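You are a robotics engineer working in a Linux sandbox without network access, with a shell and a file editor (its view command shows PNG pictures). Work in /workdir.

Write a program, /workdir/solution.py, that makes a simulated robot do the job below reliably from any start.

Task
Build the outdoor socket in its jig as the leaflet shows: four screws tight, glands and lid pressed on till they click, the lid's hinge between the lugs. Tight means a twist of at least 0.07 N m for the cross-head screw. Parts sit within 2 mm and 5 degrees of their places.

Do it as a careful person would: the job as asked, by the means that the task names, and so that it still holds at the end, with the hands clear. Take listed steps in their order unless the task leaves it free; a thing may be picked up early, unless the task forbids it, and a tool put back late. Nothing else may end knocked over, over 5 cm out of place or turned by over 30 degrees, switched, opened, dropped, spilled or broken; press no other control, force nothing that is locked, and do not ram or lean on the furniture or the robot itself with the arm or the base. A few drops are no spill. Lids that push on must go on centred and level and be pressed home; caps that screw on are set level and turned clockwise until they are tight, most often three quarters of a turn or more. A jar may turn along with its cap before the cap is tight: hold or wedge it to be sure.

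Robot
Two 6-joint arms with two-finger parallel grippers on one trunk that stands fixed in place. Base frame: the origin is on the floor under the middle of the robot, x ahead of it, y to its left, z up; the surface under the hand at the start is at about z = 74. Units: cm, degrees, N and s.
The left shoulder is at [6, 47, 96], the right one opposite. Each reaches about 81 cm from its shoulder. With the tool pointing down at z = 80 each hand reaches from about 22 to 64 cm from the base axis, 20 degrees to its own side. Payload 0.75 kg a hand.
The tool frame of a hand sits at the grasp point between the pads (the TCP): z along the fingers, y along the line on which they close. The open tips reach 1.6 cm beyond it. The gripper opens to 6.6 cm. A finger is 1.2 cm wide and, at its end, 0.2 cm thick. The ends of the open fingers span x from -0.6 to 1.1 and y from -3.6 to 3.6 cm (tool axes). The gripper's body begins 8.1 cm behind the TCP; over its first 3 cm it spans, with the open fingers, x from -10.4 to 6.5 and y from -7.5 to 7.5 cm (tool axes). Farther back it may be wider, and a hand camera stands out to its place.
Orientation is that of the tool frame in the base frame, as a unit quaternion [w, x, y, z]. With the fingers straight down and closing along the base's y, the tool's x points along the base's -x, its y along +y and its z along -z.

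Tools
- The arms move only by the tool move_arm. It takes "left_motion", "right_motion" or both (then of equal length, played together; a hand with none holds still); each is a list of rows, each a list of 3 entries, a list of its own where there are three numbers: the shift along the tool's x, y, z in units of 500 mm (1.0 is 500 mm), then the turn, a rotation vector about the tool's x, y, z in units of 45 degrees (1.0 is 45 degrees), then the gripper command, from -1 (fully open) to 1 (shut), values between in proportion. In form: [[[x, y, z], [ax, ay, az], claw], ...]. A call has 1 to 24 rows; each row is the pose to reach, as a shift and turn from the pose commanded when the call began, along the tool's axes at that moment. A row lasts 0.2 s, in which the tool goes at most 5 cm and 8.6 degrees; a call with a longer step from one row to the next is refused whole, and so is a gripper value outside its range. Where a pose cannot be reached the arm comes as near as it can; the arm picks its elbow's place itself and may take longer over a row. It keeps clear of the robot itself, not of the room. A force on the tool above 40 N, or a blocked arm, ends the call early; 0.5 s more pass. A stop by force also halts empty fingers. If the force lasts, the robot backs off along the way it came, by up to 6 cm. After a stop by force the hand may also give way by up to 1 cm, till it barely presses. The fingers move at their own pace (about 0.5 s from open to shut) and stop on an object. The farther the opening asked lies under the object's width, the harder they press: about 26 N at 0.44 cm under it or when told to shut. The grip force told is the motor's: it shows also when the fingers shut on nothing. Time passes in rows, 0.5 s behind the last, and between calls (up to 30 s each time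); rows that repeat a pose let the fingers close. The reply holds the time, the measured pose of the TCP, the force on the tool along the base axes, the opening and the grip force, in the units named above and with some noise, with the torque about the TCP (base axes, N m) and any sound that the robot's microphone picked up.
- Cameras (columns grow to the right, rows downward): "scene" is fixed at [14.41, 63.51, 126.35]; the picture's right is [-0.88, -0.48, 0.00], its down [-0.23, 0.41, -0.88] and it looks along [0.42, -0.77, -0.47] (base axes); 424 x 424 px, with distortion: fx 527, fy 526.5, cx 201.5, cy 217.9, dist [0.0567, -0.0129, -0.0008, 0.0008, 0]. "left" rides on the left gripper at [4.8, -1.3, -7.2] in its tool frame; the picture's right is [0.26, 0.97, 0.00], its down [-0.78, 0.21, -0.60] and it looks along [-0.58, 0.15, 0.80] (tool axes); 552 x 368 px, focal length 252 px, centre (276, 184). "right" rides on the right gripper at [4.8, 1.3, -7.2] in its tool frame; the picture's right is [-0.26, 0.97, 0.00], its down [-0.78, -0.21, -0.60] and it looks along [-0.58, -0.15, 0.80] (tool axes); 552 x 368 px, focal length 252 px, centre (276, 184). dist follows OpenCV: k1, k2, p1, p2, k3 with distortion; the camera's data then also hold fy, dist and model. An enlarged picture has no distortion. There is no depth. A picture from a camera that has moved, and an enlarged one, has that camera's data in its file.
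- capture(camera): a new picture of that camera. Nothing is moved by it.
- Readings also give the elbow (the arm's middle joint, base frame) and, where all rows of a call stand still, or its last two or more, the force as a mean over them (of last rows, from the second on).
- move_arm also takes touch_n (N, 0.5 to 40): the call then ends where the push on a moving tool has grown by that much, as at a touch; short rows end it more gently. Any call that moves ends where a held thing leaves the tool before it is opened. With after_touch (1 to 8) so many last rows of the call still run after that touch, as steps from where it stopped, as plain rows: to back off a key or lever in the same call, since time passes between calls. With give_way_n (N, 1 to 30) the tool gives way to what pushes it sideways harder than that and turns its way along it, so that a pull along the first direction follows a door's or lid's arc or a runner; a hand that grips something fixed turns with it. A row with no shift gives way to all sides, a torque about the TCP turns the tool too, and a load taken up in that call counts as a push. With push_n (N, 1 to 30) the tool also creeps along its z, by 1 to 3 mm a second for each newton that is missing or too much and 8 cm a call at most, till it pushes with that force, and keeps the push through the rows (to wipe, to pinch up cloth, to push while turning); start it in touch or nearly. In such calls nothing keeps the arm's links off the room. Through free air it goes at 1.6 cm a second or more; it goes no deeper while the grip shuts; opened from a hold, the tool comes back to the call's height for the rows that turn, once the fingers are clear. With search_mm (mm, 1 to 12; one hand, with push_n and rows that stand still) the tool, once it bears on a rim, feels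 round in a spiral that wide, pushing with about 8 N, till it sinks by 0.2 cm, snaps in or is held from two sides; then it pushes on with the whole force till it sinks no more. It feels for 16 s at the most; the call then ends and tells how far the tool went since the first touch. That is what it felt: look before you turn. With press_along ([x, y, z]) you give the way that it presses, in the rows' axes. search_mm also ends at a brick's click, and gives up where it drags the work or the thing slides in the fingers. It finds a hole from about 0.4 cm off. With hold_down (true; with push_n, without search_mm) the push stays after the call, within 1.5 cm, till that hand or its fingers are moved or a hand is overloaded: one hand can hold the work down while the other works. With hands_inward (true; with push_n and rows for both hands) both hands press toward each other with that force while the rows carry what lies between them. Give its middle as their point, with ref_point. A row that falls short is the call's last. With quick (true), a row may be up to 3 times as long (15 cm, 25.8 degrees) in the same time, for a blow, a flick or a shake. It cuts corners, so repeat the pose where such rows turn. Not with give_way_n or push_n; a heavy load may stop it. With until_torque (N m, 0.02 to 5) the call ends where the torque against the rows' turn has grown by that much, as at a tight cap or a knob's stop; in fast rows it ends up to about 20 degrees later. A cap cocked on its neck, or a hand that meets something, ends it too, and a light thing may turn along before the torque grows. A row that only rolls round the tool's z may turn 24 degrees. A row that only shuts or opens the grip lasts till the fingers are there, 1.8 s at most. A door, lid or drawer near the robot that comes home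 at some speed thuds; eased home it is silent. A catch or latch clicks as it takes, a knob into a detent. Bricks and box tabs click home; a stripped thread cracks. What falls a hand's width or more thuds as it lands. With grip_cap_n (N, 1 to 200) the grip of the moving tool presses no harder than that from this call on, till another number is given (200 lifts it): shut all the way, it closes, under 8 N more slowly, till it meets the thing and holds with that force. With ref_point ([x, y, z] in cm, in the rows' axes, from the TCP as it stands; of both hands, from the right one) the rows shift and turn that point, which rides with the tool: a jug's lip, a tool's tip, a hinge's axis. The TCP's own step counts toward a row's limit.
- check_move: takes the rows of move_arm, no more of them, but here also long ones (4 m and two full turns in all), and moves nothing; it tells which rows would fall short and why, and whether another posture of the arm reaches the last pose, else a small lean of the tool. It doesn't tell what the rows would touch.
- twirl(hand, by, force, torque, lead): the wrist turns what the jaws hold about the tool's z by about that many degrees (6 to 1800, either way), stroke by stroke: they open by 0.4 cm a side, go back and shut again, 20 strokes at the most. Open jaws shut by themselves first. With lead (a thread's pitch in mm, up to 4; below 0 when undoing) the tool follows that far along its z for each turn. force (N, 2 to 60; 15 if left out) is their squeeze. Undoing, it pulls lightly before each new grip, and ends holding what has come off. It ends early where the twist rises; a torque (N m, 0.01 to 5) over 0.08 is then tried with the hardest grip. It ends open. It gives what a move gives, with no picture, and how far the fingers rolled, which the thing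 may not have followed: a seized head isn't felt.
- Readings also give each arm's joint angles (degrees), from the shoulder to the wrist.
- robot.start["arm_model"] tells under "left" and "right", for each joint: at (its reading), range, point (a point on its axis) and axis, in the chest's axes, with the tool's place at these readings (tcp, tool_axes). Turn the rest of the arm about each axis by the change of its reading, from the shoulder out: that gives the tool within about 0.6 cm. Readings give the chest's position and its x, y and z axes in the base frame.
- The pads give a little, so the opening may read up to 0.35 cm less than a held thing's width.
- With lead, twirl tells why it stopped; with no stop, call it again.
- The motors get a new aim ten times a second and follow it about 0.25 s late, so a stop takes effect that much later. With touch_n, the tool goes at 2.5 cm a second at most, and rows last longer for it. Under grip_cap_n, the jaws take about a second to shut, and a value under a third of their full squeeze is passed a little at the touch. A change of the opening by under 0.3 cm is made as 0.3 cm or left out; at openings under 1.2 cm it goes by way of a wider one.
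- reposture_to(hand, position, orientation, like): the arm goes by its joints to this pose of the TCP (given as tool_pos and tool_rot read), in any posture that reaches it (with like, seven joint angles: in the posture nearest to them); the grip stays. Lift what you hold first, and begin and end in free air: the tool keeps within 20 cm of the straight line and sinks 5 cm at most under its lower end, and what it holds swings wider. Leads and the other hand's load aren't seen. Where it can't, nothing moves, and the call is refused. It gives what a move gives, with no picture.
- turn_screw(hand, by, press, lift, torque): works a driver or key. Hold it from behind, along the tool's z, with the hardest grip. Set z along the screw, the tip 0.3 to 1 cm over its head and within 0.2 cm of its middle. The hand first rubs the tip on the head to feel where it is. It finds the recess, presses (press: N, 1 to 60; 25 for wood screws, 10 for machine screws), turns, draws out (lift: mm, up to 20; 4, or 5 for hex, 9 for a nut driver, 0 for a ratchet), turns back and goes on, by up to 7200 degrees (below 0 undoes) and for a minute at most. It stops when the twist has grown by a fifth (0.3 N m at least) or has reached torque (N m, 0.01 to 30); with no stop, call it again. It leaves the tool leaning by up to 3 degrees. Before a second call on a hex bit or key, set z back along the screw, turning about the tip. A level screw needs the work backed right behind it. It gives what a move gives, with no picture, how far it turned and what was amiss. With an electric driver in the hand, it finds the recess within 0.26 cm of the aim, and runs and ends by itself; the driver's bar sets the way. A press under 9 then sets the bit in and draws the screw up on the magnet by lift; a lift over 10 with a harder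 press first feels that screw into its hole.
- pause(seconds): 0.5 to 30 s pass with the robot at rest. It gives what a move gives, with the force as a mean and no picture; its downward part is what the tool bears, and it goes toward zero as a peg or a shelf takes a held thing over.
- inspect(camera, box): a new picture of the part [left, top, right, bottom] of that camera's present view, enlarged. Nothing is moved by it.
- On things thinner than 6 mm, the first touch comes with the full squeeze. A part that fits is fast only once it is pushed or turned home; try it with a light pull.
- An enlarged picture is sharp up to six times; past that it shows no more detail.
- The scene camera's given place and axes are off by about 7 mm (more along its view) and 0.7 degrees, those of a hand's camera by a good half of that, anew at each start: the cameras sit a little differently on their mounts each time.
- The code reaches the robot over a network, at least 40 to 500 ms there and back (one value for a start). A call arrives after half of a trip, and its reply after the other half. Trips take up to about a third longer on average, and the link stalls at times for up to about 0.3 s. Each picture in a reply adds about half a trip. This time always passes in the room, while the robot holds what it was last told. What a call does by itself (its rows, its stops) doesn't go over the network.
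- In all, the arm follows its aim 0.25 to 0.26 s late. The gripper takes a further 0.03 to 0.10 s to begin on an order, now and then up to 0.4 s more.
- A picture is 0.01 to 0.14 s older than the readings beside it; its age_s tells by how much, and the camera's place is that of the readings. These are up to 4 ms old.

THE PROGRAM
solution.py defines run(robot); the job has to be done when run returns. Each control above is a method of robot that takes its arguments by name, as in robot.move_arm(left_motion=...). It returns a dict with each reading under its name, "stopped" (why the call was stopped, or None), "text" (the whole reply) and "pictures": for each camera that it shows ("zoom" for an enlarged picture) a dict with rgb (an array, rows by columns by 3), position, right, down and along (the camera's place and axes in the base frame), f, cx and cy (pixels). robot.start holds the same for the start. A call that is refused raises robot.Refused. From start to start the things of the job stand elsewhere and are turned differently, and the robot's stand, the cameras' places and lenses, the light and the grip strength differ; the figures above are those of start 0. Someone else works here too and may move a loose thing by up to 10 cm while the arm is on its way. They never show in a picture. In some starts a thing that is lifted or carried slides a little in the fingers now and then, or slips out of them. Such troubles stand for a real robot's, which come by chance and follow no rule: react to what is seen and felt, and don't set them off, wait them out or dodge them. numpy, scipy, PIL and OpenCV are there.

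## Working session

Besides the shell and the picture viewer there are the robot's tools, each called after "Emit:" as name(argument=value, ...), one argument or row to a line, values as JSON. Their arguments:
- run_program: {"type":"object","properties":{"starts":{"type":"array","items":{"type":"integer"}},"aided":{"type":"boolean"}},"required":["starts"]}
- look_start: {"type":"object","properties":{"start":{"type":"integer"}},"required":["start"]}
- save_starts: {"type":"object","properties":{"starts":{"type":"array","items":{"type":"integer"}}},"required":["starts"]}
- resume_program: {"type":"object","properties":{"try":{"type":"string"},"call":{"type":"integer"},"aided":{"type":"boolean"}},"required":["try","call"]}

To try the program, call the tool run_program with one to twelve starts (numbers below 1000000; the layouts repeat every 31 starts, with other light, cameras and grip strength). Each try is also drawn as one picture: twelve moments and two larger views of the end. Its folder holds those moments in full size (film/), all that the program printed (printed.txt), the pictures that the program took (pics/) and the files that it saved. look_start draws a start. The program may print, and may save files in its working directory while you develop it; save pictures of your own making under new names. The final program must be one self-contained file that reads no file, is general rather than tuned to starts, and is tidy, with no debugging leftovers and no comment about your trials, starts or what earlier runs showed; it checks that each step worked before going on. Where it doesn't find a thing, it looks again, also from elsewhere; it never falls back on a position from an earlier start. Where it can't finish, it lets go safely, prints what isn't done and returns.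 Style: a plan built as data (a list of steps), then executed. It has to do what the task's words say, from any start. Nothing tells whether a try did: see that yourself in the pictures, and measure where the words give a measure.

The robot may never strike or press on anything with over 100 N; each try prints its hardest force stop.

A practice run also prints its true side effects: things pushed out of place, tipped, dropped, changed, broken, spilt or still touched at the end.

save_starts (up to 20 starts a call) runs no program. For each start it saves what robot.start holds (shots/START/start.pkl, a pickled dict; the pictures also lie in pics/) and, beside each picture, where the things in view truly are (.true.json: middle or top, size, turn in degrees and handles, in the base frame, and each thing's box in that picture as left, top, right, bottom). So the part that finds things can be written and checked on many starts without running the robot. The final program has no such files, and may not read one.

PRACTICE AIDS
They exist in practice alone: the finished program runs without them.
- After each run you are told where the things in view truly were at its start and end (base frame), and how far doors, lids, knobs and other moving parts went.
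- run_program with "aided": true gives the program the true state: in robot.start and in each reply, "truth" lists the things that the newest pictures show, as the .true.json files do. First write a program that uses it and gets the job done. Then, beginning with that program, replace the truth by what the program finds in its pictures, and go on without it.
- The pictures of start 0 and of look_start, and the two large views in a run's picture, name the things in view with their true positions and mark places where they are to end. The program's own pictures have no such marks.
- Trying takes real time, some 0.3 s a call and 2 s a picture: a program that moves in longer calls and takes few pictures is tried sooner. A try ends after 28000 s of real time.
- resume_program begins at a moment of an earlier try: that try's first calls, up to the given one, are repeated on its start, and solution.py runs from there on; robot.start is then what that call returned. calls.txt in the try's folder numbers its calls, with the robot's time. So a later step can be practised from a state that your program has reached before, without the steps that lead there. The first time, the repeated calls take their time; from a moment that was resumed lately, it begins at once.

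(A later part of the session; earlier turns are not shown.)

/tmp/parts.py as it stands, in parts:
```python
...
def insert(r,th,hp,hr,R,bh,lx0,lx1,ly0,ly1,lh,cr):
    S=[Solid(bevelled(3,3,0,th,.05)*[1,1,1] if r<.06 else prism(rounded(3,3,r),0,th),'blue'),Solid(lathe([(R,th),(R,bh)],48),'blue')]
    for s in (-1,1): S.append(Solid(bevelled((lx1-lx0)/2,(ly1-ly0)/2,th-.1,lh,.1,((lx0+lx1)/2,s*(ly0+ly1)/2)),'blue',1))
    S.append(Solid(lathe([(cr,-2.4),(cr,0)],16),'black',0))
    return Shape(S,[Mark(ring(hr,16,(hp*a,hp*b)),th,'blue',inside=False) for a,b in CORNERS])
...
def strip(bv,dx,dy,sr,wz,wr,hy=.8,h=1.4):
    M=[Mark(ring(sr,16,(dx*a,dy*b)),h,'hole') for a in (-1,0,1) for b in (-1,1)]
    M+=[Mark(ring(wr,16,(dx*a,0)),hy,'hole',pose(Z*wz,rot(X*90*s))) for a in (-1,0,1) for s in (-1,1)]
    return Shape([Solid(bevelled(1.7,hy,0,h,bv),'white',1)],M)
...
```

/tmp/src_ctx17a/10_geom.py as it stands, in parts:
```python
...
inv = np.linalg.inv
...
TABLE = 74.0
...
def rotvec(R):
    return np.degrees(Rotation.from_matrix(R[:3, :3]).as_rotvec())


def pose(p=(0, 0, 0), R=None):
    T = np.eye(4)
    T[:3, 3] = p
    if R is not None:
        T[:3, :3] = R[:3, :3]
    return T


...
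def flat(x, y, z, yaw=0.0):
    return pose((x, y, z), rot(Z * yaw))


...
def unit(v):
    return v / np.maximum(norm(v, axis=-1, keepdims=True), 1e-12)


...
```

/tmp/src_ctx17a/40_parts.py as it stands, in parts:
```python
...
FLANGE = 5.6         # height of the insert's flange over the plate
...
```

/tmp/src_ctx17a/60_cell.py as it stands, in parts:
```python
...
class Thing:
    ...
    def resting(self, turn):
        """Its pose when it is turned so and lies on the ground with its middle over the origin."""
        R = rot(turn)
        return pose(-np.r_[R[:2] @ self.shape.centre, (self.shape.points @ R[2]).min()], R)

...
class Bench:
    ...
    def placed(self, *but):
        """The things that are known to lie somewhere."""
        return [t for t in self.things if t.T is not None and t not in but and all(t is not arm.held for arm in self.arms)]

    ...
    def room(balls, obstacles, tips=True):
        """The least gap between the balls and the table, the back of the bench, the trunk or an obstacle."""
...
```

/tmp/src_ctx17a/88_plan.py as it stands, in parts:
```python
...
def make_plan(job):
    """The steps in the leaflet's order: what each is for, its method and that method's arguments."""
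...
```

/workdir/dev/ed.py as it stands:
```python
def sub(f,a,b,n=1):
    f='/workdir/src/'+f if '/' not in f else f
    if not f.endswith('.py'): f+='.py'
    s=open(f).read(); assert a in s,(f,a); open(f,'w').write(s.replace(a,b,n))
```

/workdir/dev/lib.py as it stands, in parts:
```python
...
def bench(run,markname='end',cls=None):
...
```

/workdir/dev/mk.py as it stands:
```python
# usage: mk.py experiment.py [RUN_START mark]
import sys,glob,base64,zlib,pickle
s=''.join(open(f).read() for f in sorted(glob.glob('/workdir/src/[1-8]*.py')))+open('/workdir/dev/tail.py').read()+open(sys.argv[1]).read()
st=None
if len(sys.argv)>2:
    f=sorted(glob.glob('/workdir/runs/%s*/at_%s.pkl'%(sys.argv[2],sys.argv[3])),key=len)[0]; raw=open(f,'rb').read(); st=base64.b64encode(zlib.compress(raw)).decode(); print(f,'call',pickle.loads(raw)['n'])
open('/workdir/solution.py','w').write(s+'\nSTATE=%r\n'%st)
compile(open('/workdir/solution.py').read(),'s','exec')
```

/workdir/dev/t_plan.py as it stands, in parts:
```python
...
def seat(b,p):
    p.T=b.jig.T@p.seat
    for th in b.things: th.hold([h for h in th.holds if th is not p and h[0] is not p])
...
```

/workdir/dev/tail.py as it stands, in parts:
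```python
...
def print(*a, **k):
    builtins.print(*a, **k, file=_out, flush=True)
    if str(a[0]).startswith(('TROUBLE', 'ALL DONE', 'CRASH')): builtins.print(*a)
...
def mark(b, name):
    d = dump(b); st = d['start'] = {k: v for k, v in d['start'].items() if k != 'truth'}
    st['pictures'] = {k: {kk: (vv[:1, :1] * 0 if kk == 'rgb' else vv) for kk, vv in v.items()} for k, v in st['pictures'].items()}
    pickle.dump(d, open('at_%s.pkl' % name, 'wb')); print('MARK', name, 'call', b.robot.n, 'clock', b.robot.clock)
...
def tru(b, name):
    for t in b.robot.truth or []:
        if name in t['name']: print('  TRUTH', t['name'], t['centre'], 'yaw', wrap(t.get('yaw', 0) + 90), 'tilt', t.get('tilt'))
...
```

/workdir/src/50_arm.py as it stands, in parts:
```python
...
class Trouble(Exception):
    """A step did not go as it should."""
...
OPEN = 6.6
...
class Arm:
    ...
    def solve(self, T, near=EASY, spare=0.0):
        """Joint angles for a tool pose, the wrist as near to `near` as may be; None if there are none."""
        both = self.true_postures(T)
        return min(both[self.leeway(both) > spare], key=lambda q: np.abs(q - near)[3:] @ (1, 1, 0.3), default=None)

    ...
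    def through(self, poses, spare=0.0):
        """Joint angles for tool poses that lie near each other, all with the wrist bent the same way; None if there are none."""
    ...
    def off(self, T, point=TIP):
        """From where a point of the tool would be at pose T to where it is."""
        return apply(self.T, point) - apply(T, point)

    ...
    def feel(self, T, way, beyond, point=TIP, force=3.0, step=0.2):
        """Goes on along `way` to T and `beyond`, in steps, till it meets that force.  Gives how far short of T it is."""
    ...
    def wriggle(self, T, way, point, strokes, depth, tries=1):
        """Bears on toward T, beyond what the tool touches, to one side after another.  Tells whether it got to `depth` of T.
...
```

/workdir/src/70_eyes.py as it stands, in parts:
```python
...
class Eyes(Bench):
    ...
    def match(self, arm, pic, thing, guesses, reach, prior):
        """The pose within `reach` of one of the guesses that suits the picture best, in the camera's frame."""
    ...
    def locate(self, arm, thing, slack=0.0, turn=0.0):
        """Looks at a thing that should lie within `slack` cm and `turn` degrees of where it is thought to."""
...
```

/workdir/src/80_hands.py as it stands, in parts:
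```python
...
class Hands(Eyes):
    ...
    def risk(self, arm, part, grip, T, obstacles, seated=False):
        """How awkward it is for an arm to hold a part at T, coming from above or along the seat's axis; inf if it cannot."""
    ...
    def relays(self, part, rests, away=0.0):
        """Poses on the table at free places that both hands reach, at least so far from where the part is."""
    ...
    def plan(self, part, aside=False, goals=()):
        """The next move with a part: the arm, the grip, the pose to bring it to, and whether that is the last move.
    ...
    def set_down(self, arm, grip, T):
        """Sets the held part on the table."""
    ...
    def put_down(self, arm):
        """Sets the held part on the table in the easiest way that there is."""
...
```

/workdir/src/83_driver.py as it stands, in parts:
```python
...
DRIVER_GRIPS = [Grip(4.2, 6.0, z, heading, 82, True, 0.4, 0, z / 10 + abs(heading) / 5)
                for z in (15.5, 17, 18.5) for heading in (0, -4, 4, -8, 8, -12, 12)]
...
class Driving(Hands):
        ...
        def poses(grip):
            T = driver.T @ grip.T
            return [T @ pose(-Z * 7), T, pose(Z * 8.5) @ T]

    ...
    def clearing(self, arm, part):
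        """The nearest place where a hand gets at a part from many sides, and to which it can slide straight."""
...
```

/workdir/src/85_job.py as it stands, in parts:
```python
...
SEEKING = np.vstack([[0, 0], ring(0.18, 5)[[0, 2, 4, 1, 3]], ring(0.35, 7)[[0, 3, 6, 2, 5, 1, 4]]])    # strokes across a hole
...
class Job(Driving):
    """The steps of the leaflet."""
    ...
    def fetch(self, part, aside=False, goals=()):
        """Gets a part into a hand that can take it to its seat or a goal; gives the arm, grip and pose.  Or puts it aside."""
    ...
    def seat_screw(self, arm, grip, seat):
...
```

View /tmp/a.png

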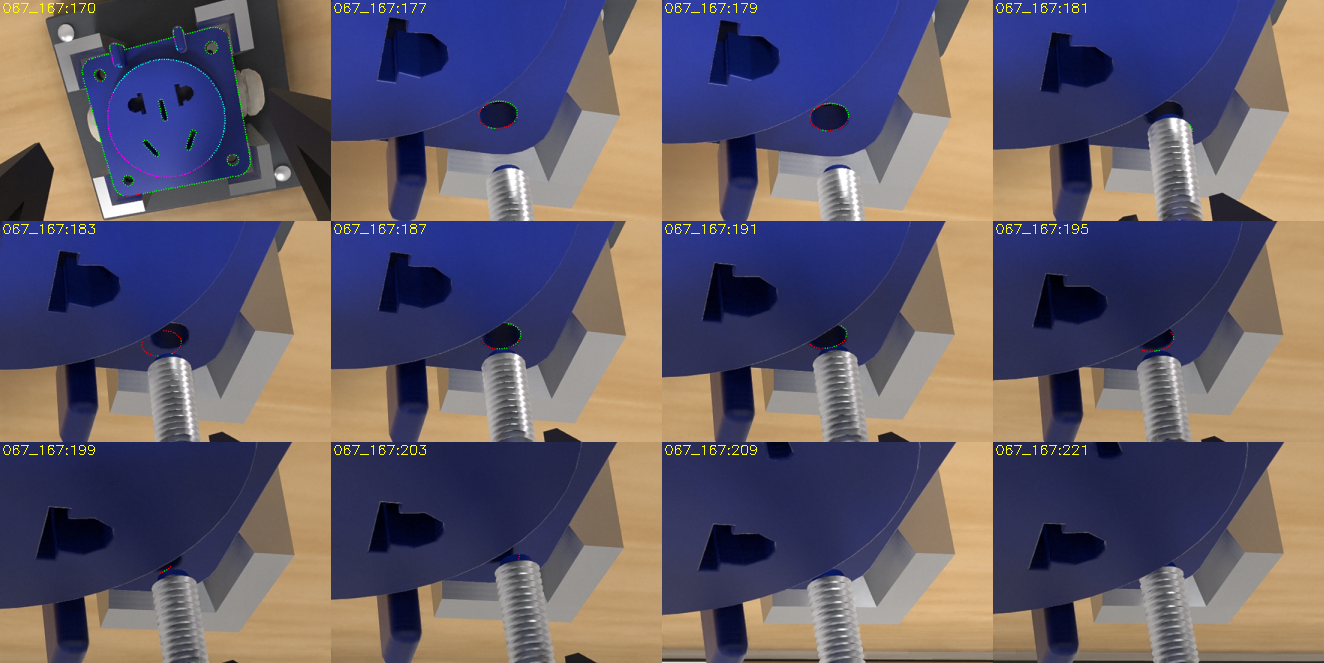

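```bash
cd /workdir; cat > dev/screwstat.py <<'E'
import re,glob,sys,numpy as np,collections
rows=[];tries=collections.Counter();per={}
for f in sorted(glob.glob('runs/0*_start*/dev.txt')):
    run=int(f[5:8])
    if run<int(sys.argv[1]) or run>int(sys.argv[2]): continue
    step=None;seqs=collections.defaultdict(list);cur=None;lu=None
    for l in open(f):
        m=re.match(r'STEP (\d+)',l)
        if m: step=int(m[1]);cur=None;continue
        if step not in (9,10,11,12): continue
        if 'line up' in l:
            cur=None;lu=[float(x) for x in re.findall(r'-?\d+\.\d*',l)]
        m=re.match(r'\s+feel left (\S+) short (\S+) \[(.*?)\] \[(.*?)\]',l)
        if m and lu is not None:
            if cur is None:
                cur=[];seqs[step].append((lu,cur))
            cur.append([float(m[1]),float(m[2])]+[float(x) for x in m[3].split()][:2]+[float(m[4].split()[2])])
        if 'jaws' in l: lu=None;cur=None
    per[f[5:-8]]=[len(seqs[s]) for s in (9,10,11,12)]
    for s in seqs:
        tries[len(seqs[s])]+=1
        for k,(lu,c) in enumerate(seqs[s]):
            c=np.array(c);ok=c[:,1].min()<0.9
            i=np.argmax(c[:,1]<1.26) if (c[:,1]<1.26).any() else -1
            rows.append((k,ok,c[i,2],c[i,3],lu[0],lu[1]))
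print(sorted(tries.items()))
print({k:v for k,v in per.items() if max(v)>3})
r=np.array(rows,float);d=np.hypot(r[:,2],r[:,3]);f=r[:,0]<3
for a,b in zip([0,.04,.08,.12,.16,.2,.25],[.04,.08,.12,.16,.2,.25,9]):
    s=f&(d>=a)&(d<b);print(a,b,s.sum(),r[s,1].mean().round(2))
print('mean off',r[f,2:4].mean(0),r[f,2:4].std(0),'lineup',r[f,4:6].mean(0),r[f,4:6].std(0))
for k in range(8): s=r[:,0]==k;print(k,s.sum(),r[s,1].mean().round(2) if s.any() else '')
E
python3 dev/screwstat.py 58 67
```

```text
[(0, 145), (1, 153), (2, 39), (3, 19), (4, 11), (5, 1), (6, 3), (7, 4), (9, 1), (10, 1), (11, 1), (12, 1), (14, 1)]
{'058_start19': [4, 6, 1, 1], '058_start22': [3, 1, 4, 1], '058_start24': [7, 1, 3, 2], '059_start12': [1, 1, 1, 4], '059_start27': [1, 2, 9, 1], '059_start9': [1, 3, 5, 7], '060_start23': [1, 2, 4, 1], '060_start28': [1, 10, 0, 0], '061_start25': [1, 1, 4, 1], '061_start28': [1, 1, 4, 1], '062_start132': [1, 7, 1, 1], '062_start16': [1, 1, 1, 4], '062_start6': [4, 0, 0, 0], '062_start7': [1, 7, 1, 3], '063_start137': [2, 1, 4, 0], '063_start138': [1, 2, 12, 4], '063_start140': [1, 6, 2, 1], '065_start158': [1, 2, 3, 11], '065_start160': [6, 2, 2, 1], '067_start167': [14, 0, 0, 0], '067_start177': [4, 1, 2, 1]}
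0 0.04 46 0.87
0.04 0.08 117 0.86
0.08 0.12 87 0.75
0.12 0.16 40 0.6
0.16 0.2 22 0.36
0.2 0.25 19 0.16
0.25 9 29 0.17
mean off [ 0.00925    -0.01561111] [0.09840531 0.0909497 ] lineup [ 0.00472222 -0.00572222] [0.07275859 0.04691044]
0 235 0.74
1 82 0.56
2 43 0.63
3 24 0.46
4 13 0.15
5 12 0.33
6 9 0.44
7 5 0.2
```

```bash
cd /workdir; cat > dev/screwstat2.py <<'E'
import re,glob,sys,numpy as np,collections
out=[]
num=lambda s:[float(x) for x in re.findall(r'-?\d+\.?\d*(?:e-?\d+)?',s)]
for f in sorted(glob.glob('runs/0*_start*/dev.txt')):
    run=int(f[5:8])
    if run<int(sys.argv[1]) or run>int(sys.argv[2]): continue
    step=None;seqs=collections.defaultdict(list);cur=None;lu=None;h=None
    for l in open(f):
        m=re.match(r'STEP (\d+)',l)
        if m: step=int(m[1]);cur=None;continue
        if step not in (9,10,11,12): continue
        if ' plan (' in l and 'array' in l:
            z=np.array(num(l.split('array')[-1])[:3]);h=z[:2]/max(np.hypot(*z[:2]),1e-6);lean=np.degrees(np.arccos(-z[2]))
        if 'line up' in l: cur=None;lu=num(l)
        m=re.match(r'\s+feel left (\S+) short (\S+) \[(.*?)\] \[(.*?)\]',l)
        if m and lu is not None:
            if cur is None: cur=[];seqs[step].append((h,lean,cur))
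            cur.append([float(m[1]),float(m[2])]+[float(x) for x in m[3].split()][:2]+[float(m[4].split()[2])])
        if 'jaws' in l: lu=None;cur=None
    for s in seqs:
        txt=[]
        for k,(h,lean,c) in enumerate(seqs[s]):
            c=np.array(c);ok=c[:,1].min()<0.9
            i=np.argmax(c[:,1]<1.26) if (c[:,1]<1.26).any() else -1
            a,b=c[i,2:4]@h,c[i,2:4]@(-h[1],h[0])
            out.append((k,ok,a,b,c[-1,1],lean,s,c[-1,2:4]@h-a,c[-1,4]))
            txt.append('%s(%.2f %.2f|%.2f)'%('+' if ok else '-',a,b,c[-1,1]))
        if len(txt)>3: print(f[5:-8],s,int(lean),' '.join(txt[:7]))
r=np.array(out,float);miss=r[:,1]==0
print('contact short',np.percentile(r[miss,4],[5,25,50,75,95]),'drift',np.percentile(r[miss,7],[5,25,50,75,95]),'force',np.percentile(r[miss,8],[5,50,95]))
f=r[:,0]<3
print('along ->; across down')
E=[-9,-.15,-.08,-.03,.03,.08,.15,9]
for b0,b1 in zip(E,E[1:]):
    print(' '.join('%3d/%-3d'%((s:=f&(r[:,2]>=a0)&(r[:,2]<a1)&(r[:,3]>=b0)&(r[:,3]<b1)).astype(int)@r[:,1],s.sum()) for a0,a1 in zip(E,E[1:])))
for s in (9,10,11,12): q=(r[:,6]==s)&(r[:,0]==0);print(s,r[q,1].mean().round(2),np.percentile(r[q,5],[5,50,95]).round())
E
python3 dev/screwstat2.py 58 67
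```

```text
058_start19 9 29 +(-0.04 -0.05|0.44) -(0.41 0.22|1.10) +(-0.01 -0.11|0.48) +(-0.14 -0.07|0.28)
058_start19 10 29 -(-0.08 -0.13|1.10) +(0.05 -0.05|0.51) +(0.06 0.04|0.51) -(0.02 -0.10|1.13) +(-0.19 0.02|-0.08) +(0.05 0.07|-0.05)
058_start22 11 35 +(-0.03 -0.02|0.56) -(0.01 -0.28|1.18) +(0.01 -0.11|0.76) +(0.02 -0.01|0.16)
058_start24 9 29 -(-0.05 0.07|1.07) -(0.27 -0.10|1.12) +(0.14 -0.18|0.69) -(0.37 -0.11|1.14) -(-0.10 -0.08|1.17) +(-0.04 -0.08|0.73) +(-0.03 -0.14|0.15)
059_start12 12 35 -(-0.05 0.18|1.23) -(-0.08 0.07|1.16) -(0.10 0.09|1.23) +(-0.03 -0.01|0.12)
059_start27 11 21 +(-0.07 0.04|0.51) -(0.19 0.19|1.16) -(0.05 0.29|1.15) -(-0.17 0.10|1.17) -(-0.04 0.09|1.15) -(-0.00 -0.07|1.01) -(0.05 -0.21|1.27)
059_start9 11 8 +(0.03 -0.05|0.52) +(-0.05 -0.05|0.52) -(0.20 0.10|1.15) -(0.16 -0.14|1.18) +(0.05 0.09|-0.03)
059_start9 12 8 +(-0.02 0.06|-0.08) -(-0.07 0.06|1.09) -(0.18 0.04|1.10) -(0.17 -0.10|1.14) -(-0.01 0.09|1.11) -(-0.06 0.03|1.12) +(0.04 -0.01|-0.09)
060_start23 11 21 -(0.09 -0.13|1.12) -(0.10 0.23|1.20) +(0.08 0.01|-0.03) +(-0.05 0.05|0.11)
060_start28 10 43 -(-0.19 -0.07|1.11) -(-0.03 -0.13|1.12) -(0.02 -0.17|1.10) -(-0.00 -0.06|1.10) -(-0.03 0.06|1.06) -(-0.03 -0.04|1.05) -(0.01 -0.03|1.02)Traceback (most recent call last):
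  File "/workdir/dev/screwstat2.py", line 25, in <module>
    a,b=c[i,2:4]@h,c[i,2:4]@(-h[1],h[0])
        ~~~~~~~~^~
ValueError: matmul: Input operand 1 does not have enough dimensions (has 0, gufunc core with signature (n?,k),(k,m?)->(n?,m?) requires 1)
```

```bash
cd /workdir; sed -i 's/^        txt=\[\]/        txt=[]\n        if seqs[s][0][0] is None or run==62 and 0: continue/' dev/screwstat2.py; python3 dev/screwstat2.py 60 67
```

```text
060_start23 11 21 -(0.09 -0.13|1.12) -(0.10 0.23|1.20) +(0.08 0.01|-0.03) +(-0.05 0.05|0.11)
060_start28 10 43 -(-0.19 -0.07|1.11) -(-0.03 -0.13|1.12) -(0.02 -0.17|1.10) -(-0.00 -0.06|1.10) -(-0.03 0.06|1.06) -(-0.03 -0.04|1.05) -(0.01 -0.03|1.02)
061_start25 11 35 -(-0.10 -0.02|1.12) -(-0.05 -0.03|1.12) -(0.10 -0.11|1.10) +(0.04 -0.05|0.48)
061_start28 11 35 -(-0.08 0.02|1.13) -(-0.05 0.08|1.12) -(-0.02 -0.17|1.10) +(-0.01 -0.03|0.50)
062_start132 10 29 -(0.14 0.11|1.01) -(0.03 0.02|1.03) -(0.04 -0.02|1.04) -(-0.03 0.04|1.03) -(0.17 0.03|1.02) -(0.03 -0.02|0.99) +(0.09 -0.21|-0.01)
062_start16 12 35 -(-0.11 -0.07|1.13) -(-0.06 0.00|1.14) -(-0.05 -0.18|1.13) +(0.00 -0.03|-0.09)
062_start6 9 14 -(0.25 -0.21|3.65) +(0.00 0.03|-0.01) +(0.04 -0.11|-0.00) +(0.01 -0.09|-0.02)
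062_start7 10 29 -(-0.03 0.01|1.12) -(0.26 -0.17|1.11) -(-0.07 -0.19|1.10) -(-0.00 0.04|1.04) -(0.01 0.02|1.10) -(0.03 0.04|1.10) +(0.03 -0.11|0.34)
063_start137 11 29 -(-0.08 0.07|0.98) -(-0.09 -0.07|0.99) +(-0.04 -0.14|0.85) +(-0.11 -0.15|-0.02)
063_start138 11 51 -(-0.02 -0.20|1.12) -(-0.08 0.01|1.08) -(0.02 0.09|1.07) -(-0.11 -0.00|1.07) -(-0.05 0.05|1.10) -(0.16 -0.27|1.09) -(0.16 -0.31|1.07)
063_start138 12 29 +(0.03 -0.02|-0.04) +(-0.05 -0.01|0.01) +(-0.05 -0.06|-0.02) +(-0.13 0.10|0.01)
063_start140 10 29 -(-0.03 0.29|1.07) -(-0.02 0.02|1.08) -(0.07 -0.03|0.96) -(0.21 -0.09|1.02) -(0.04 0.01|1.00) +(-0.03 0.04|0.56)
065_start158 12 43 -(-0.10 -0.18|1.20) -(-0.06 -0.05|1.14) -(-0.02 -0.05|1.14) -(-0.03 0.06|1.25) -(0.01 -0.03|1.12) -(-0.03 -0.02|1.16) -(-0.18 -0.17|1.11)
065_start160 9 43 +(-0.02 -0.08|0.57) -(0.24 -0.13|1.09) -(0.37 0.05|1.03) -(-0.14 -0.21|1.08) -(0.05 0.09|1.09) +(-0.01 -0.05|0.38)
067_start167 9 29 -(-0.17 0.18|1.08) -(0.06 0.02|1.03) -(-0.09 0.02|1.10) -(-0.07 -0.10|1.12) -(0.07 -0.08|1.12) -(-0.16 0.09|1.13) -(-0.03 -0.03|1.15)
067_start177 9 29 -(-0.05 -0.00|1.06) -(-0.09 0.02|1.09) -(-0.00 0.07|1.10) +(0.12 0.07|0.39)
contact short [1.0085 1.08   1.115  1.14   1.2645] drift [0.         0.01244968 0.07013075 0.11287161 0.21826108] force [2.2   3.    4.615]
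along ->; across down
  0/0     0/2     0/4     0/5     1/2     0/1     2/7  
  1/2     3/6     6/7    10/11    5/6     2/4     1/5  
  0/1     2/5     8/13   21/23   10/10    4/4     0/1  
  1/1     3/9    19/22   31/35   16/22   11/12    1/3  
  1/1     2/3     5/11   13/15   10/10    1/1     0/3  
  0/2     1/3     3/4     4/5     0/1     2/3     0/1  
  0/1     0/0     0/3     0/1     0/1     0/2     0/1  
9 0.85 [ 8. 30. 44.]
10 0.62 [14. 26. 44.]
11 0.63 [13. 30. 41.]
12 0.74 [ 8. 14. 36.]
```

```bash
cd /workdir; cp -r src /tmp/src_ctx18a; grep -n "^def " dev/lib.py; sed -n '/^def bench/,/^def [a-z]*_at/p' dev/lib.py | head -50; cat dev/ed.py; cat dev/stress.py
```

```text
9:def picfile(run,i):
12:def draw(pic,items,k=2,crop=True,gain=1.0):
25:def tune(make,par,free,obs,iters=6,widths=(3,1.5,1),step=0.01,verbose=True,prior=None):
47:def rectify(pic,T,o,a,b,ra,rb,ppc=40,gain=1.,grid=1.):
57:def rundir(run): return sorted(glob.glob(f'/workdir/runs/{run}*'),key=len)[0]
58:def zoom(run,p):
64:def shape_of(n): return make_fingers(n) if not isinstance(n,str) else SCREW_HOLE if n=='screw hole' else SCREW if 'screw' in n else globals()[SH[n]]
65:def log(run): return {e['p']:e for e in pickle.load(open(rundir(run)+'/log.pkl','rb'))}
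66:def ob(run,p):
69:def bench(run,markname='end',cls=None):
78:def stand_at(b,e):
82:def look_of(e):
85:def why(b,part,poses,seated,arms=None,show=25):
def bench(run,markname='end',cls=None):
    d=pickle.load(open(rundir(run)+'/at_%s.pkl'%markname,'rb')); r=Rb(); r.start=d['start']; r.n=0
    for v in r.start['pictures'].values(): v['rgb']=np.zeros((368,552,3),np.uint8)
    b=(cls or Job)(r)
    for a,s in zip(b.arms,d['arms']):
        a.__dict__.update(s); a.held=None if s['held'] is None else b.things[s['held']]
    for t,s in zip(b.things,d['things']):
        t.__dict__.update(s); t.hold([(b.things[i],T) for i,T in s['holds']])
    return b
def stand_at(b,e):
def sub(f,a,b,n=1):
    f='/workdir/src/'+f if '/' not in f else f
    if not f.endswith('.py'): f+='.py'
    s=open(f).read(); assert a in s,(f,a); open(f,'w').write(s.replace(a,b,n))
# drops parts on purpose, to try the recovery.  Header: SEED, MOST, ODDS, LATE (share of drops that come over the seat), UPTO, CAP
class Capped(Exception): pass
def experiment(b):
    import time,traceback,collections
    rng=np.random.default_rng(int(abs(b.robot.start['left_wrist_force'][0])*1000+b.robot.start['left_tool_pos'][0]*100+b.robot.start['right_tool_pos'][2]*1e4)+SEED)
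    drops=collections.Counter(); _send=Arm.send; _pick=Hands.pick; _bring=Job.bring; began=[0]
    kind=lambda part: part.name.split()[-1] if 'screw' not in part.name else 'screw'
    def pick(self,arm,part,grip):
        arm.fuse=None
        r=_pick(self,arm,part,grip)
        if r and drops[part.name]<MOST and rng.random()<ODDS.get(kind(part),0):
            arm.fuse=int(rng.integers(0,22))
        return r
    def drop(self,aims,k,**o):
        part,claw,self.fuse=self.held,self.claw,None; drops[part.name]+=1
        _send(self,aims[:k+1],0)
        self.held=None; self.claw=float(np.clip(1-2*(self.width+0.7)/OPEN,-1,1))
        print('DROP',part.name,(self.T@self.grip)[:3,3])
        _send(self,aims[k:k+4],1); self.claw=claw; _send(self,[self.aim],3)
        part.T=self.T@self.grip; part.lose(True); raise Slipped('dropped '+part.name)
    def bring(self,part):
        arm,grip,seat=r=_bring(self,part)
        if drops[part.name]<MOST and rng.random()<LATE.get(kind(part),0):
            d=SPREAD.get(kind(part),3); T=pose(np.r_[rng.uniform(-d,d,2),rng.uniform(1.5,4)])@arm.T@arm.grip@turned(rng.uniform(-1,1,3)*(10,10,20))@inv(arm.grip)
            if arm.solve(T,arm.q) is not None: arm.go(T,rest=2)
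            drop(arm,[arm.aim]*4,0)
        return r
    def send(self,aims,rest=1,**o):
        if b.robot.n-began[0]>CAP: raise Capped()
        if self.held and self.held is not b.driver and getattr(self,'fuse',None) is not None and len(aims)>1:
            if self.fuse<len(aims): drop(self,aims,self.fuse)
            self.fuse-=len(aims)
        return _send(self,aims,rest,**o)
    Arm.send=send; Hands.pick=pick; Job.bring=bring
    for k,(task,step,*args) in enumerate(make_plan(b)):
        if k<(b.extra or 0) or 13<=k<=17 or k>UPTO: continue
        b.extra=k; mark(b,'s%d'%k); print('STEP',k,task); t0=time.process_time(); began[0]=b.robot.n
        for attempt in range(7):
            try: step(*args); break
            except (Trouble,b.robot.Refused) as e: print('TROUBLE in' if 'dropped' not in str(e) else 'trouble in',k,task,':',e)
            except Capped: print('TROUBLE: capped in',k); return
            if time.process_time()-t0>CAP*1.5: print('TROUBLE: slow in',k); return
        else: print('TROUBLE: gave up; drops',sum(drops.values())); return
        print('CPU %.0f'%(time.process_time()-t0))
    print('ALL DONE; drops',sum(drops.values()))
```

```bash
cd /workdir; export OMP_NUM_THREADS=1 OPENBLAS_NUM_THREADS=1; cat > /tmp/p.py <<'E'
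import sys; sys.path.insert(0,'/workdir/dev')
from ed import sub
sub('85_job','''    def seat_screw(self, arm, grip, seat):
        self.hole.T = pose(seat[:3, 3] - Z * 0.8)
        self.locate(arm, self.jig)
        self.locate(arm, self.hole, 0.15)
        for k in range(10):
            aim = self.hole.T[:3, 3] + np.r_[0.35 * SEEKING[max(k - 2, 0)], 0.8]
            above, point = self.line_up(arm, pose(aim, seat), 1.5, self.hole, 0.04)
            T = pose(-Z * 1.5) @ above
            short = arm.feel(T, -Z, 0.0, point, force=2.0, step=0.25)
''','''    def seat_screw(self, arm, grip, seat):
        """A screw pivots easily between the fingers: its tip is only rubbed from side to side, and lifted to go ahead or back."""
        self.hole.T = pose(seat[:3, 3] - Z * 0.8)
        self.locate(arm, self.jig)
        self.locate(arm, self.hole, 0.15)
        for ahead in (0.04, 0.04, 0.14, -0.06, 0.22, -0.14):
            aim = self.hole.T[:3, 3] + ahead * unit(arm.T[:3, 2] * (1, 1, 0)) + 0.8 * Z
            above, point = self.line_up(arm, pose(aim, seat), 1.5, self.hole, 0.04)
            T = pose(-Z * 1.5) @ above
            short = arm.feel(T, -Z, 0.0, point, force=2.0, step=0.25)
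            if short > 0.9 and arm.wriggle(pose(Z * 0.72) @ T, -Z, point, np.outer((0, -0.2, 0.2), T[:3, 1]), 0.18, 2):
                short = arm.feel(T, -Z, 0.0, point, force=2.0, step=0.25)
''')
sub('85_job','''            off = arm.off(T, point)
            print('  line up', off.round(2), rotvec(arm.T @ inv(T)).round(1))  # DEV
''','''            print('  line up', arm.off(T, point).round(2), rotvec(arm.T @ inv(T)).round(1))  # DEV
            self.check_grip(arm, T)
''')
sub('85_job','''    def line_up(self''','''    def check_grip(self, arm, T):
        """Makes sure that the held part has not turned so far in the fingers that the hand would meet something at pose T."""
        q = arm.solve(T, arm.q)
        if q is not None and arm.held is not self.driver:
            balls = self.balls(arm, q, arm.width, False)
            if self.room(balls[balls[:, 3] > 0], self.placed()) < -0.7:
                self.retried = True
                raise Trouble('the %s has turned in the fingers' % arm.held.name)

    def line_up(self''')
sub('85_job','''        way = arm.through(poses)
        if way is not None:
            self.sight_jig''','''        self.check_grip(arm, poses[1])
        way = arm.through(poses)
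        if way is not None:
            self.sight_jig''')
sub('80_hands','''        risks = [self.risk(arm, part, grip, T, obstacles) + 3 * (1 - T[2, 2]) for T in poses]
        if min(risks, default=np.inf) < np.inf:
            self.set_down(arm, grip, poses[np.argmin(risks)])
''','''        for drop in (0, 0.8):
            risks = [self.risk(arm, part, grip, pose(Z * drop) @ T, obstacles) + 3 * (1 - T[2, 2]) for T in poses]
            if min(risks, default=np.inf) < np.inf:
                self.set_down(arm, grip, poses[np.argmin(risks)])
                return
''')
sub('60_cell','''        self.chance = np.random.default_rng(0)
''','''        self.span = OPEN - 0.22                # the most across which it may be pinched
        self.chance = np.random.default_rng(0)
''')
sub('60_cell','widths < OPEN - 0.22','widths < self.span')
sub('60_cell',"'blue', 360, faces[::3], pose(Z * FLANGE)","'blue', 360, [0 * X, 180 * X, 70 * Y, -70 * Y], pose(Z * FLANGE)")
sub('60_cell',"        self.hole.clarity, self.strip.misfit, self.lid.misfit = 0.55, (0.25, 0.2, 4), (0.25, 0.4, 9)\n",
"        self.hole.clarity, self.strip.misfit = 0.55, (0.25, 0.2, 4)\n        self.lid.span, self.lid.misfit = 5.6, (0.25, 0.4, 9)\n")
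E
python3 /tmp/p.py; cat dev/part.py; (echo "UPTO=12"; cat dev/part.py) > /tmp/e.py; python3 dev/mk.py /tmp/e.py 067_start167 s9
```

```text
def experiment(b):
    import time
    for k,(task,step,*args) in enumerate(make_plan(b)[:UPTO+1]):
        if k<(b.extra or 0): continue
        b.extra=k; mark(b,'s%d'%k); print('STEP',k,task); t0=time.process_time()
        for attempt in range(3):
            try: step(*args); break
            except (Trouble,b.robot.Refused) as e: print('TROUBLE in',k,task,':',e)
        else: return
        print('CPU %.0f'%(time.process_time()-t0))
    b.extra=UPTO+1; mark(b,'s%d'%b.extra); print('ALL DONE')
/workdir/runs/067_start167/at_s9.pkl call 698
```

Emit:
resume_program(
  try="067_start167",
  call=698,
  aided=true,
)

```text
start 167: the program ran to its end; ended at 1670 s after 248 calls; force stops 0; side effects: none; picture: runs/068_start167/film.png
truly, at the start (base frame, cm): large socket box middle [38.4, -6.4, 76.5], turned -95.0 degrees; terminal strip middle [57.0, 5.2, 74.7], turned -121.0 degrees; large gasket middle [36.1, 21.7, 75.4], turned -87.0 degrees; large socket insert middle [38.8, 9.2, 76.2], turned -34.0 degrees; large cable gland middle [50.4, -20.4, 75.5], turned 85.0 degrees; large cable gland middle [49.7, -27.6, 75.5], turned 85.0 degrees; cross-head screw middle [46.4, -18.2, 75.2], turned 85.0 degrees; cross-head screw middle [46.0, -21.8, 75.2], turned 85.0 degrees; cross-head screw middle [45.7, -25.4, 75.2], turned 85.0 degrees; cross-head screw middle [45.4, -29.0, 75.2], turned 85.0 degrees; large socket lid middle [48.8, 25.8, 74.6], turned -80.0 degrees; electric cross screwdriver middle [60.2, -22.3, 89.9], turned -96.0 degrees; way bar (green end pushed in: it drives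 in; red: o middle [59.8, -22.3, 84.8], slid to 0.5 (shut -0.5, open 0.5); cross screwdriver middle [59.4, -30.6, 84.1], turned -96.0 degrees; screw stand middle [48.1, -23.9, 74.6], turned -95.0 degrees; gasket rest middle [36.1, 21.7, 74.6], turned -87.0 degrees
truly, at the end (base frame, cm): large socket box middle [50.4, -5.0, 77.9], turned -90.0 degrees; terminal strip middle [50.3, -4.9, 76.4], turned 0.0 degrees; large gasket middle [50.4, -5.0, 80.5], turned 0.0 degrees; large socket insert middle [50.5, -5.0, 79.9], turned -90.0 degrees; large cable gland middle [50.4, -1.7, 77.3], turned 0.0 degrees; large cable gland middle [50.3, -8.3, 77.3], turned 0.0 degrees; cross-head screw middle [52.7, -2.7, 80.8], turned 103.0 degrees; cross-head screw middle [52.6, -7.3, 80.8], turned 165.0 degrees; cross-head screw middle [48.1, -2.7, 80.8], turned 131.0 degrees; cross-head screw middle [48.1, -7.2, 80.8], turned 131.0 degrees; large socket lid middle [48.8, 25.8, 74.6], turned -80.0 degrees; way bar (green end pushed in: it drives in; red: o middle [59.8, -22.3, 84.9], slid to 0.5 (shut -0.5, open 0.5); electric cross screwdriver middle [60.4, -22.2, 89.9], turned -83.0 degrees; electric cross screwdriver shaft middle [60.3, -22.3, 79.5], turned to -236.5 degrees (shut 0.0, open 360.0); screw stand middle [47.9, -23.9, 74.6], turned -96.0 degrees; tool block middle [59.8, -26.6, 77.5], turned -96.0 degrees
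truly, parts that move: way bar (green end pushed in: it drives in; red: o slides from -5 (shut) to 5 (open) mm: 5 at the start, 5 to 5 on the way, 5 at the end; electric cross screwdriver shaft turns from 0 (shut) to 360 (open) degrees: -236.5 at the start, -236.5 to -236.5 on the way, -236.5 at the end
ALL DONE
```

```bash
cd /workdir; grep "STEP\|feel\|wriggle\|line up\|TROUBLE" runs/068_start167/dev.txt | cut -c1-130 | head -130
```

```text
STEP 9 stand screw 1 in its hole
  line up [-0.12 -0.13  0.6 ] [-1.1  0.5  0.3]
  line up [-0.09  0.06  0.12] [ 0.  -0.1 -0.1]
  line up [-0.04 -0.07  0.1 ] [ 0.2  0.1 -0.1]
   feel left 1.35 short 1.33 [-0.04 -0.11  1.33] [ 0.3 -0.1 -0.3]
   feel left 1.10 short 1.11 [-0.06 -0.1   1.11] [ 0.2  0.1 -0.2]
   feel left 0.85 short 0.81 [ 0.03 -0.09  0.81] [-3.2 -3.5 -0.3]
   feel left 0.60 short 0.59 [ 0.04 -0.06  0.59] [-3.  -3.2 -0.6]
   feel left 0.35 short 0.46 [ 0.06 -0.07  0.46] [-3.4 -3.8  0. ]
   feel left 0.10 short 0.43 [0.29 0.04 0.43] [1.3 0.5 3.8]
   wriggle [0. 0. 0.] [0. 0. 0.] [0.16 0.04 0.41] [1.  0.1 5.3]
   wriggle [0. 0. 0.] [-0.16 -0.04  0.  ] [0.06 0.04 0.36] [3.3 2.6 4.1]
   wriggle [0.14 0.   0.  ] [-0.08 -0.02  0.  ] [0.04 0.06 0.38] [-3.7 -3.8  2.7]
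   wriggle [0.14 0.   0.  ] [ 0.02 -0.08  0.  ] [0.25 0.15 0.37] [-4.2 -4.1  2.8]
   wriggle [-0.12  0.08  0.  ] [-0.04 -0.12  0.  ] [0.19 0.11 0.36] [4.2 2.9 1.8]
   wriggle [-0.12  0.08  0.  ] [-0.29 -0.14  0.  ] [0.09 0.09 0.35] [3.6 2.4 2.3]
   wriggle [ 0.04 -0.14  0.  ] [-0.25 -0.07  0.  ] [-0.01  0.04  0.35] [2.5 1.8 1.4]
   wriggle [ 0.04 -0.14  0.  ] [-0.19 -0.25  0.  ] [-0.07  0.    0.33] [2.5 3.  1.8]
   wriggle [0.04 0.14 0.  ] [-0.04 -0.2   0.  ] [0.09 0.09 0.33] [-3.6 -4.   2.5]
   wriggle [-0.12 -0.08  0.  ] [-0.02 -0.1   0.  ] [0.07 0.09 0.35] [4.3 3.5 1.3]
   wriggle [-0.12 -0.08  0.  ] [-0.21 -0.27  0.  ] [-0.15 -0.21  0.16] [4.1 3.8 0.1]
STEP 10 stand screw 2 in its hole
  line up [-0.11 -0.04  0.7 ] [-0.9  0.8  0.3]
  line up [ 0.14 -0.09  0.23] [ 0.3 -0.2 -0.1]
  line up [-0.06  0.01  0.13] [-0.  -0.1 -0.1]
   feel left 1.38 short 1.42 [-0.09  0.04  1.42] [0.6 0.1 0.2]
   feel left 1.13 short 1.16 [-0.07 -0.01  1.16] [-1.3 -1.4  1.1]
   feel left 0.88 short 0.93 [0.   0.02 0.93] [-0.3 -0.  -0.1]
   feel left 0.63 short 0.57 [-0.06 -0.01  0.57] [-1.  -0.9 -0.3]
   feel left 0.38 short 0.51 [0.02 0.02 0.51] [-0.1  0.3 -0.1]
   feel left 0.13 short 0.18 [ 0.   -0.03  0.18] [ 0.4  0.4 -0.1]
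   feel left -0.12 short 0.08 [ 0.01 -0.01  0.08] [0.3 0.2 0.1]
STEP 11 stand screw 3 in its hole
  line up [-0.14  0.02  1.05] [-0.1  0.2  0.5]
  line up [-0.09  0.01 -0.06] [-0.1 -0.6  0.2]
  line up [ 0.09 -0.14  0.05] [ 0.  -0.4 -0.3]
  line up [-0.21 -0.05 -0.11] [-0.   0.2  0.2]
  line up [-0.08  0.08  0.2 ] [ 0.1 -0.1  0. ]
   feel left 1.45 short 1.45 [-0.09  0.02  1.45] [-0.9 -1.1  0.1]
   feel left 1.20 short 1.28 [-0.07  0.03  1.28] [-0.8 -0.8 -0.2]
   feel left 0.95 short 1.14 [-0.04  0.06  1.14] [-0.9 -0.6  0.4]
   feel left 0.70 short 1.12 [0.05 0.08 1.12] [-1.8 -1.6  2.9]
   wriggle [ 0.  0. -0.] [0. 0. 0.] [0.11 0.14 0.39] [-3.4 -4.   4.9]
   wriggle [ 0.  0. -0.] [-0.11 -0.14  0.  ] [0.04 0.15 0.4 ] [3.2 4.  1.5]
   wriggle [-0.  -0.2  0. ] [-0.08 -0.15  0.  ] [-0.05 -0.13  0.4 ] [2.7 4.5 1.2]
   wriggle [-0.  -0.2  0. ] [-0.03 -0.22  0.  ] [-0.05 -0.15  0.39] [0.6 1.1 5.5]
   wriggle [ 0.   0.2 -0. ] [-0.01 -0.11  0.  ] [0.03 0.22 0.38] [-3.  -4.4  3. ]
  line up [-0.    0.15  0.27] [ 1.3 -0.8 -0.2]
  line up [-0.13 -0.04 -0.12] [ 0.1 -0.3  0.2]
  line up [-0.01 -0.05 -0.15] [ 0.1 -0.2  0.2]
   feel left 1.10 short 1.13 [ 0.08 -0.03  1.13] [-4.  -4.1 -0.4]
   feel left 0.85 short 0.93 [ 0.16 -0.03  0.93] [-3.  -3.3 -0.5]
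   feel left 0.60 short 0.59 [ 0.16 -0.02  0.59] [-3.1 -3.5 -0.6]
   feel left 0.35 short 0.16 [ 0.1  -0.11  0.16] [-0.2  0.9 -0.4]
   feel left 0.10 short 0.04 [ 0.08 -0.12  0.04] [-1.  -1.  -0.2]
   feel left -0.15 short -0.09 [ 0.11 -0.12 -0.09] [-2.1 -0.8  0.7]
STEP 12 stand screw 4 in its hole
  line up [ 0.13 -0.16  0.74] [-0.5 -0.3 -0.3]
  line up [-0.09 -0.01 -0.03] [-0.1  0.1  0. ]
  line up [0.09 0.1  0.23] [ 0.  -0.2  0.2]
  line up [ 0.07  0.02 -0.07] [-0.   0.1  0.1]
   feel left 1.18 short 1.17 [0.14 0.02 1.17] [0.6 0.4 0.4]
   feel left 0.93 short 0.84 [ 0.08 -0.01  0.84] [-0.6 -0.6 -0.2]
   feel left 0.68 short 0.69 [0.1  0.   0.69] [-0.1 -0.3 -0. ]
   feel left 0.43 short 0.53 [0.18 0.05 0.53] [2.  1.9 4.6]
   wriggle [0. 0. 0.] [0. 0. 0.] [0.14 0.22 0.08] [ 0.6 -0.4  2.1]
```

```bash
cd /workdir; export OMP_NUM_THREADS=1 OPENBLAS_NUM_THREADS=1; cat > /tmp/t.py <<'E'
import sys,time; sys.path.insert(0,'/workdir/dev')
from lib import *
def fresh():
    b=bench('067_start182','s18'); n=Job(b.robot); b.lid.rests=n.lid.rests; return b
def show(p):
    if not p: return None
    arm,g,T,last=p; return arm.side,g.lean,g.rough,round(g.width,2),T[:3,3].round(1),T[:3,2].round(2),last
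rng=np.random.default_rng(0)
for x,y,yaw in [(21.8,3.5,90),(21.8,3.5,0),(23,-10,45),(24,15,120)]:
    b=fresh(); b.lid.T=flat(x,y,TABLE,yaw); t=time.time(); p=b.plan(b.lid); print('near trunk',x,y,yaw,show(p),round(time.time()-t,1))
    if not p:
        arm=b.right; g=DRIVER_GRIPS[14]; arm.held=b.driver; arm.grip=inv(g.T); arm.width=4.1
        try: print('  clearing',b.clearing(arm,b.lid))
        except Trouble as e: print('  ',e)
for x,y,yaw in [(35,10,90),(42,12,0),(55,18,45),(36,-10,200),(60,5,300)]:
    b=fresh(); b.lid.T=flat(x,y,TABLE,yaw)@b.lid.rests[1]; t=time.time(); p=b.plan(b.lid); print('upside down',x,y,yaw,show(p),round(time.time()-t,1))
E
python3 /tmp/t.py
```

```text
near trunk 21.8 3.5 90 ('right', 44, True, np.float64(5.3), array([29., -3., 74.]), array([0., 0., 1.]), False) 1.9
near trunk 21.8 3.5 0 ('right', 29, False, 5.3, array([29., -9., 74.]), array([0., 0., 1.]), False) 1.3
near trunk 23 -10 45 ('right', 29, False, 5.3, array([29., -9., 74.]), array([0., 0., 1.]), False) 1.3
near trunk 24 15 120 ('left', 22, False, 5.3, array([29.,  9., 74.]), array([0., 0., 1.]), False) 1.0
upside down 35 10 90 ('left', 44, False, np.float64(5.26), array([29. , -8.5, 76.9]), array([-0.  , -0.94,  0.34]), False) 2.4
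upside down 42 12 0 ('left', 44, False, np.float64(5.26), array([29.3,  3.5, 76.8]), array([-0.47, -0.81,  0.34]), False) 2.4
upside down 55 18 45 ('left', 44, False, np.float64(5.26), array([29.3,  3.5, 76.8]), array([-0.47, -0.81,  0.34]), False) 2.3
upside down 36 -10 200 ('right', 0, False, np.float64(5.3), array([29. ,  3. , 75.1]), array([-0.,  0., -1.]), False) 2.4
upside down 60 5 300 ('left', 44, False, np.float64(5.26), array([29.3,  3.5, 76.8]), array([-0.47, -0.81,  0.34]), False) 2.2
```

```bash
cd /workdir; export OMP_NUM_THREADS=1 OPENBLAS_NUM_THREADS=1; cat > dev/e_lidflip.py <<'E'
def experiment(b):
    for k,(task,step,*args) in enumerate(make_plan(b)[:3]):
        print('STEP',k,task); step(*args)
    lid=b.lid
    arm,grip,T=b.fetch(lid,goals=b.relays(lid,[lid.resting(s*108*Y) for s in (1,-1)]))
    b.set_down(arm,grip,T)
    print('STEP 3 flipped'); tru(b,'lid'); mark(b,'s3')
    for attempt in range(4):
        try:
            arm,grip,T=b.fetch(lid); print('HOLDS',arm.side,grip.lean,b.robot.n); b.put_down(arm); print('ALL DONE'); return
        except (Trouble,b.robot.Refused) as e: print('TROUBLE',e)
E
python3 dev/mk.py dev/e_lidflip.py
```

```text
(no output)
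```

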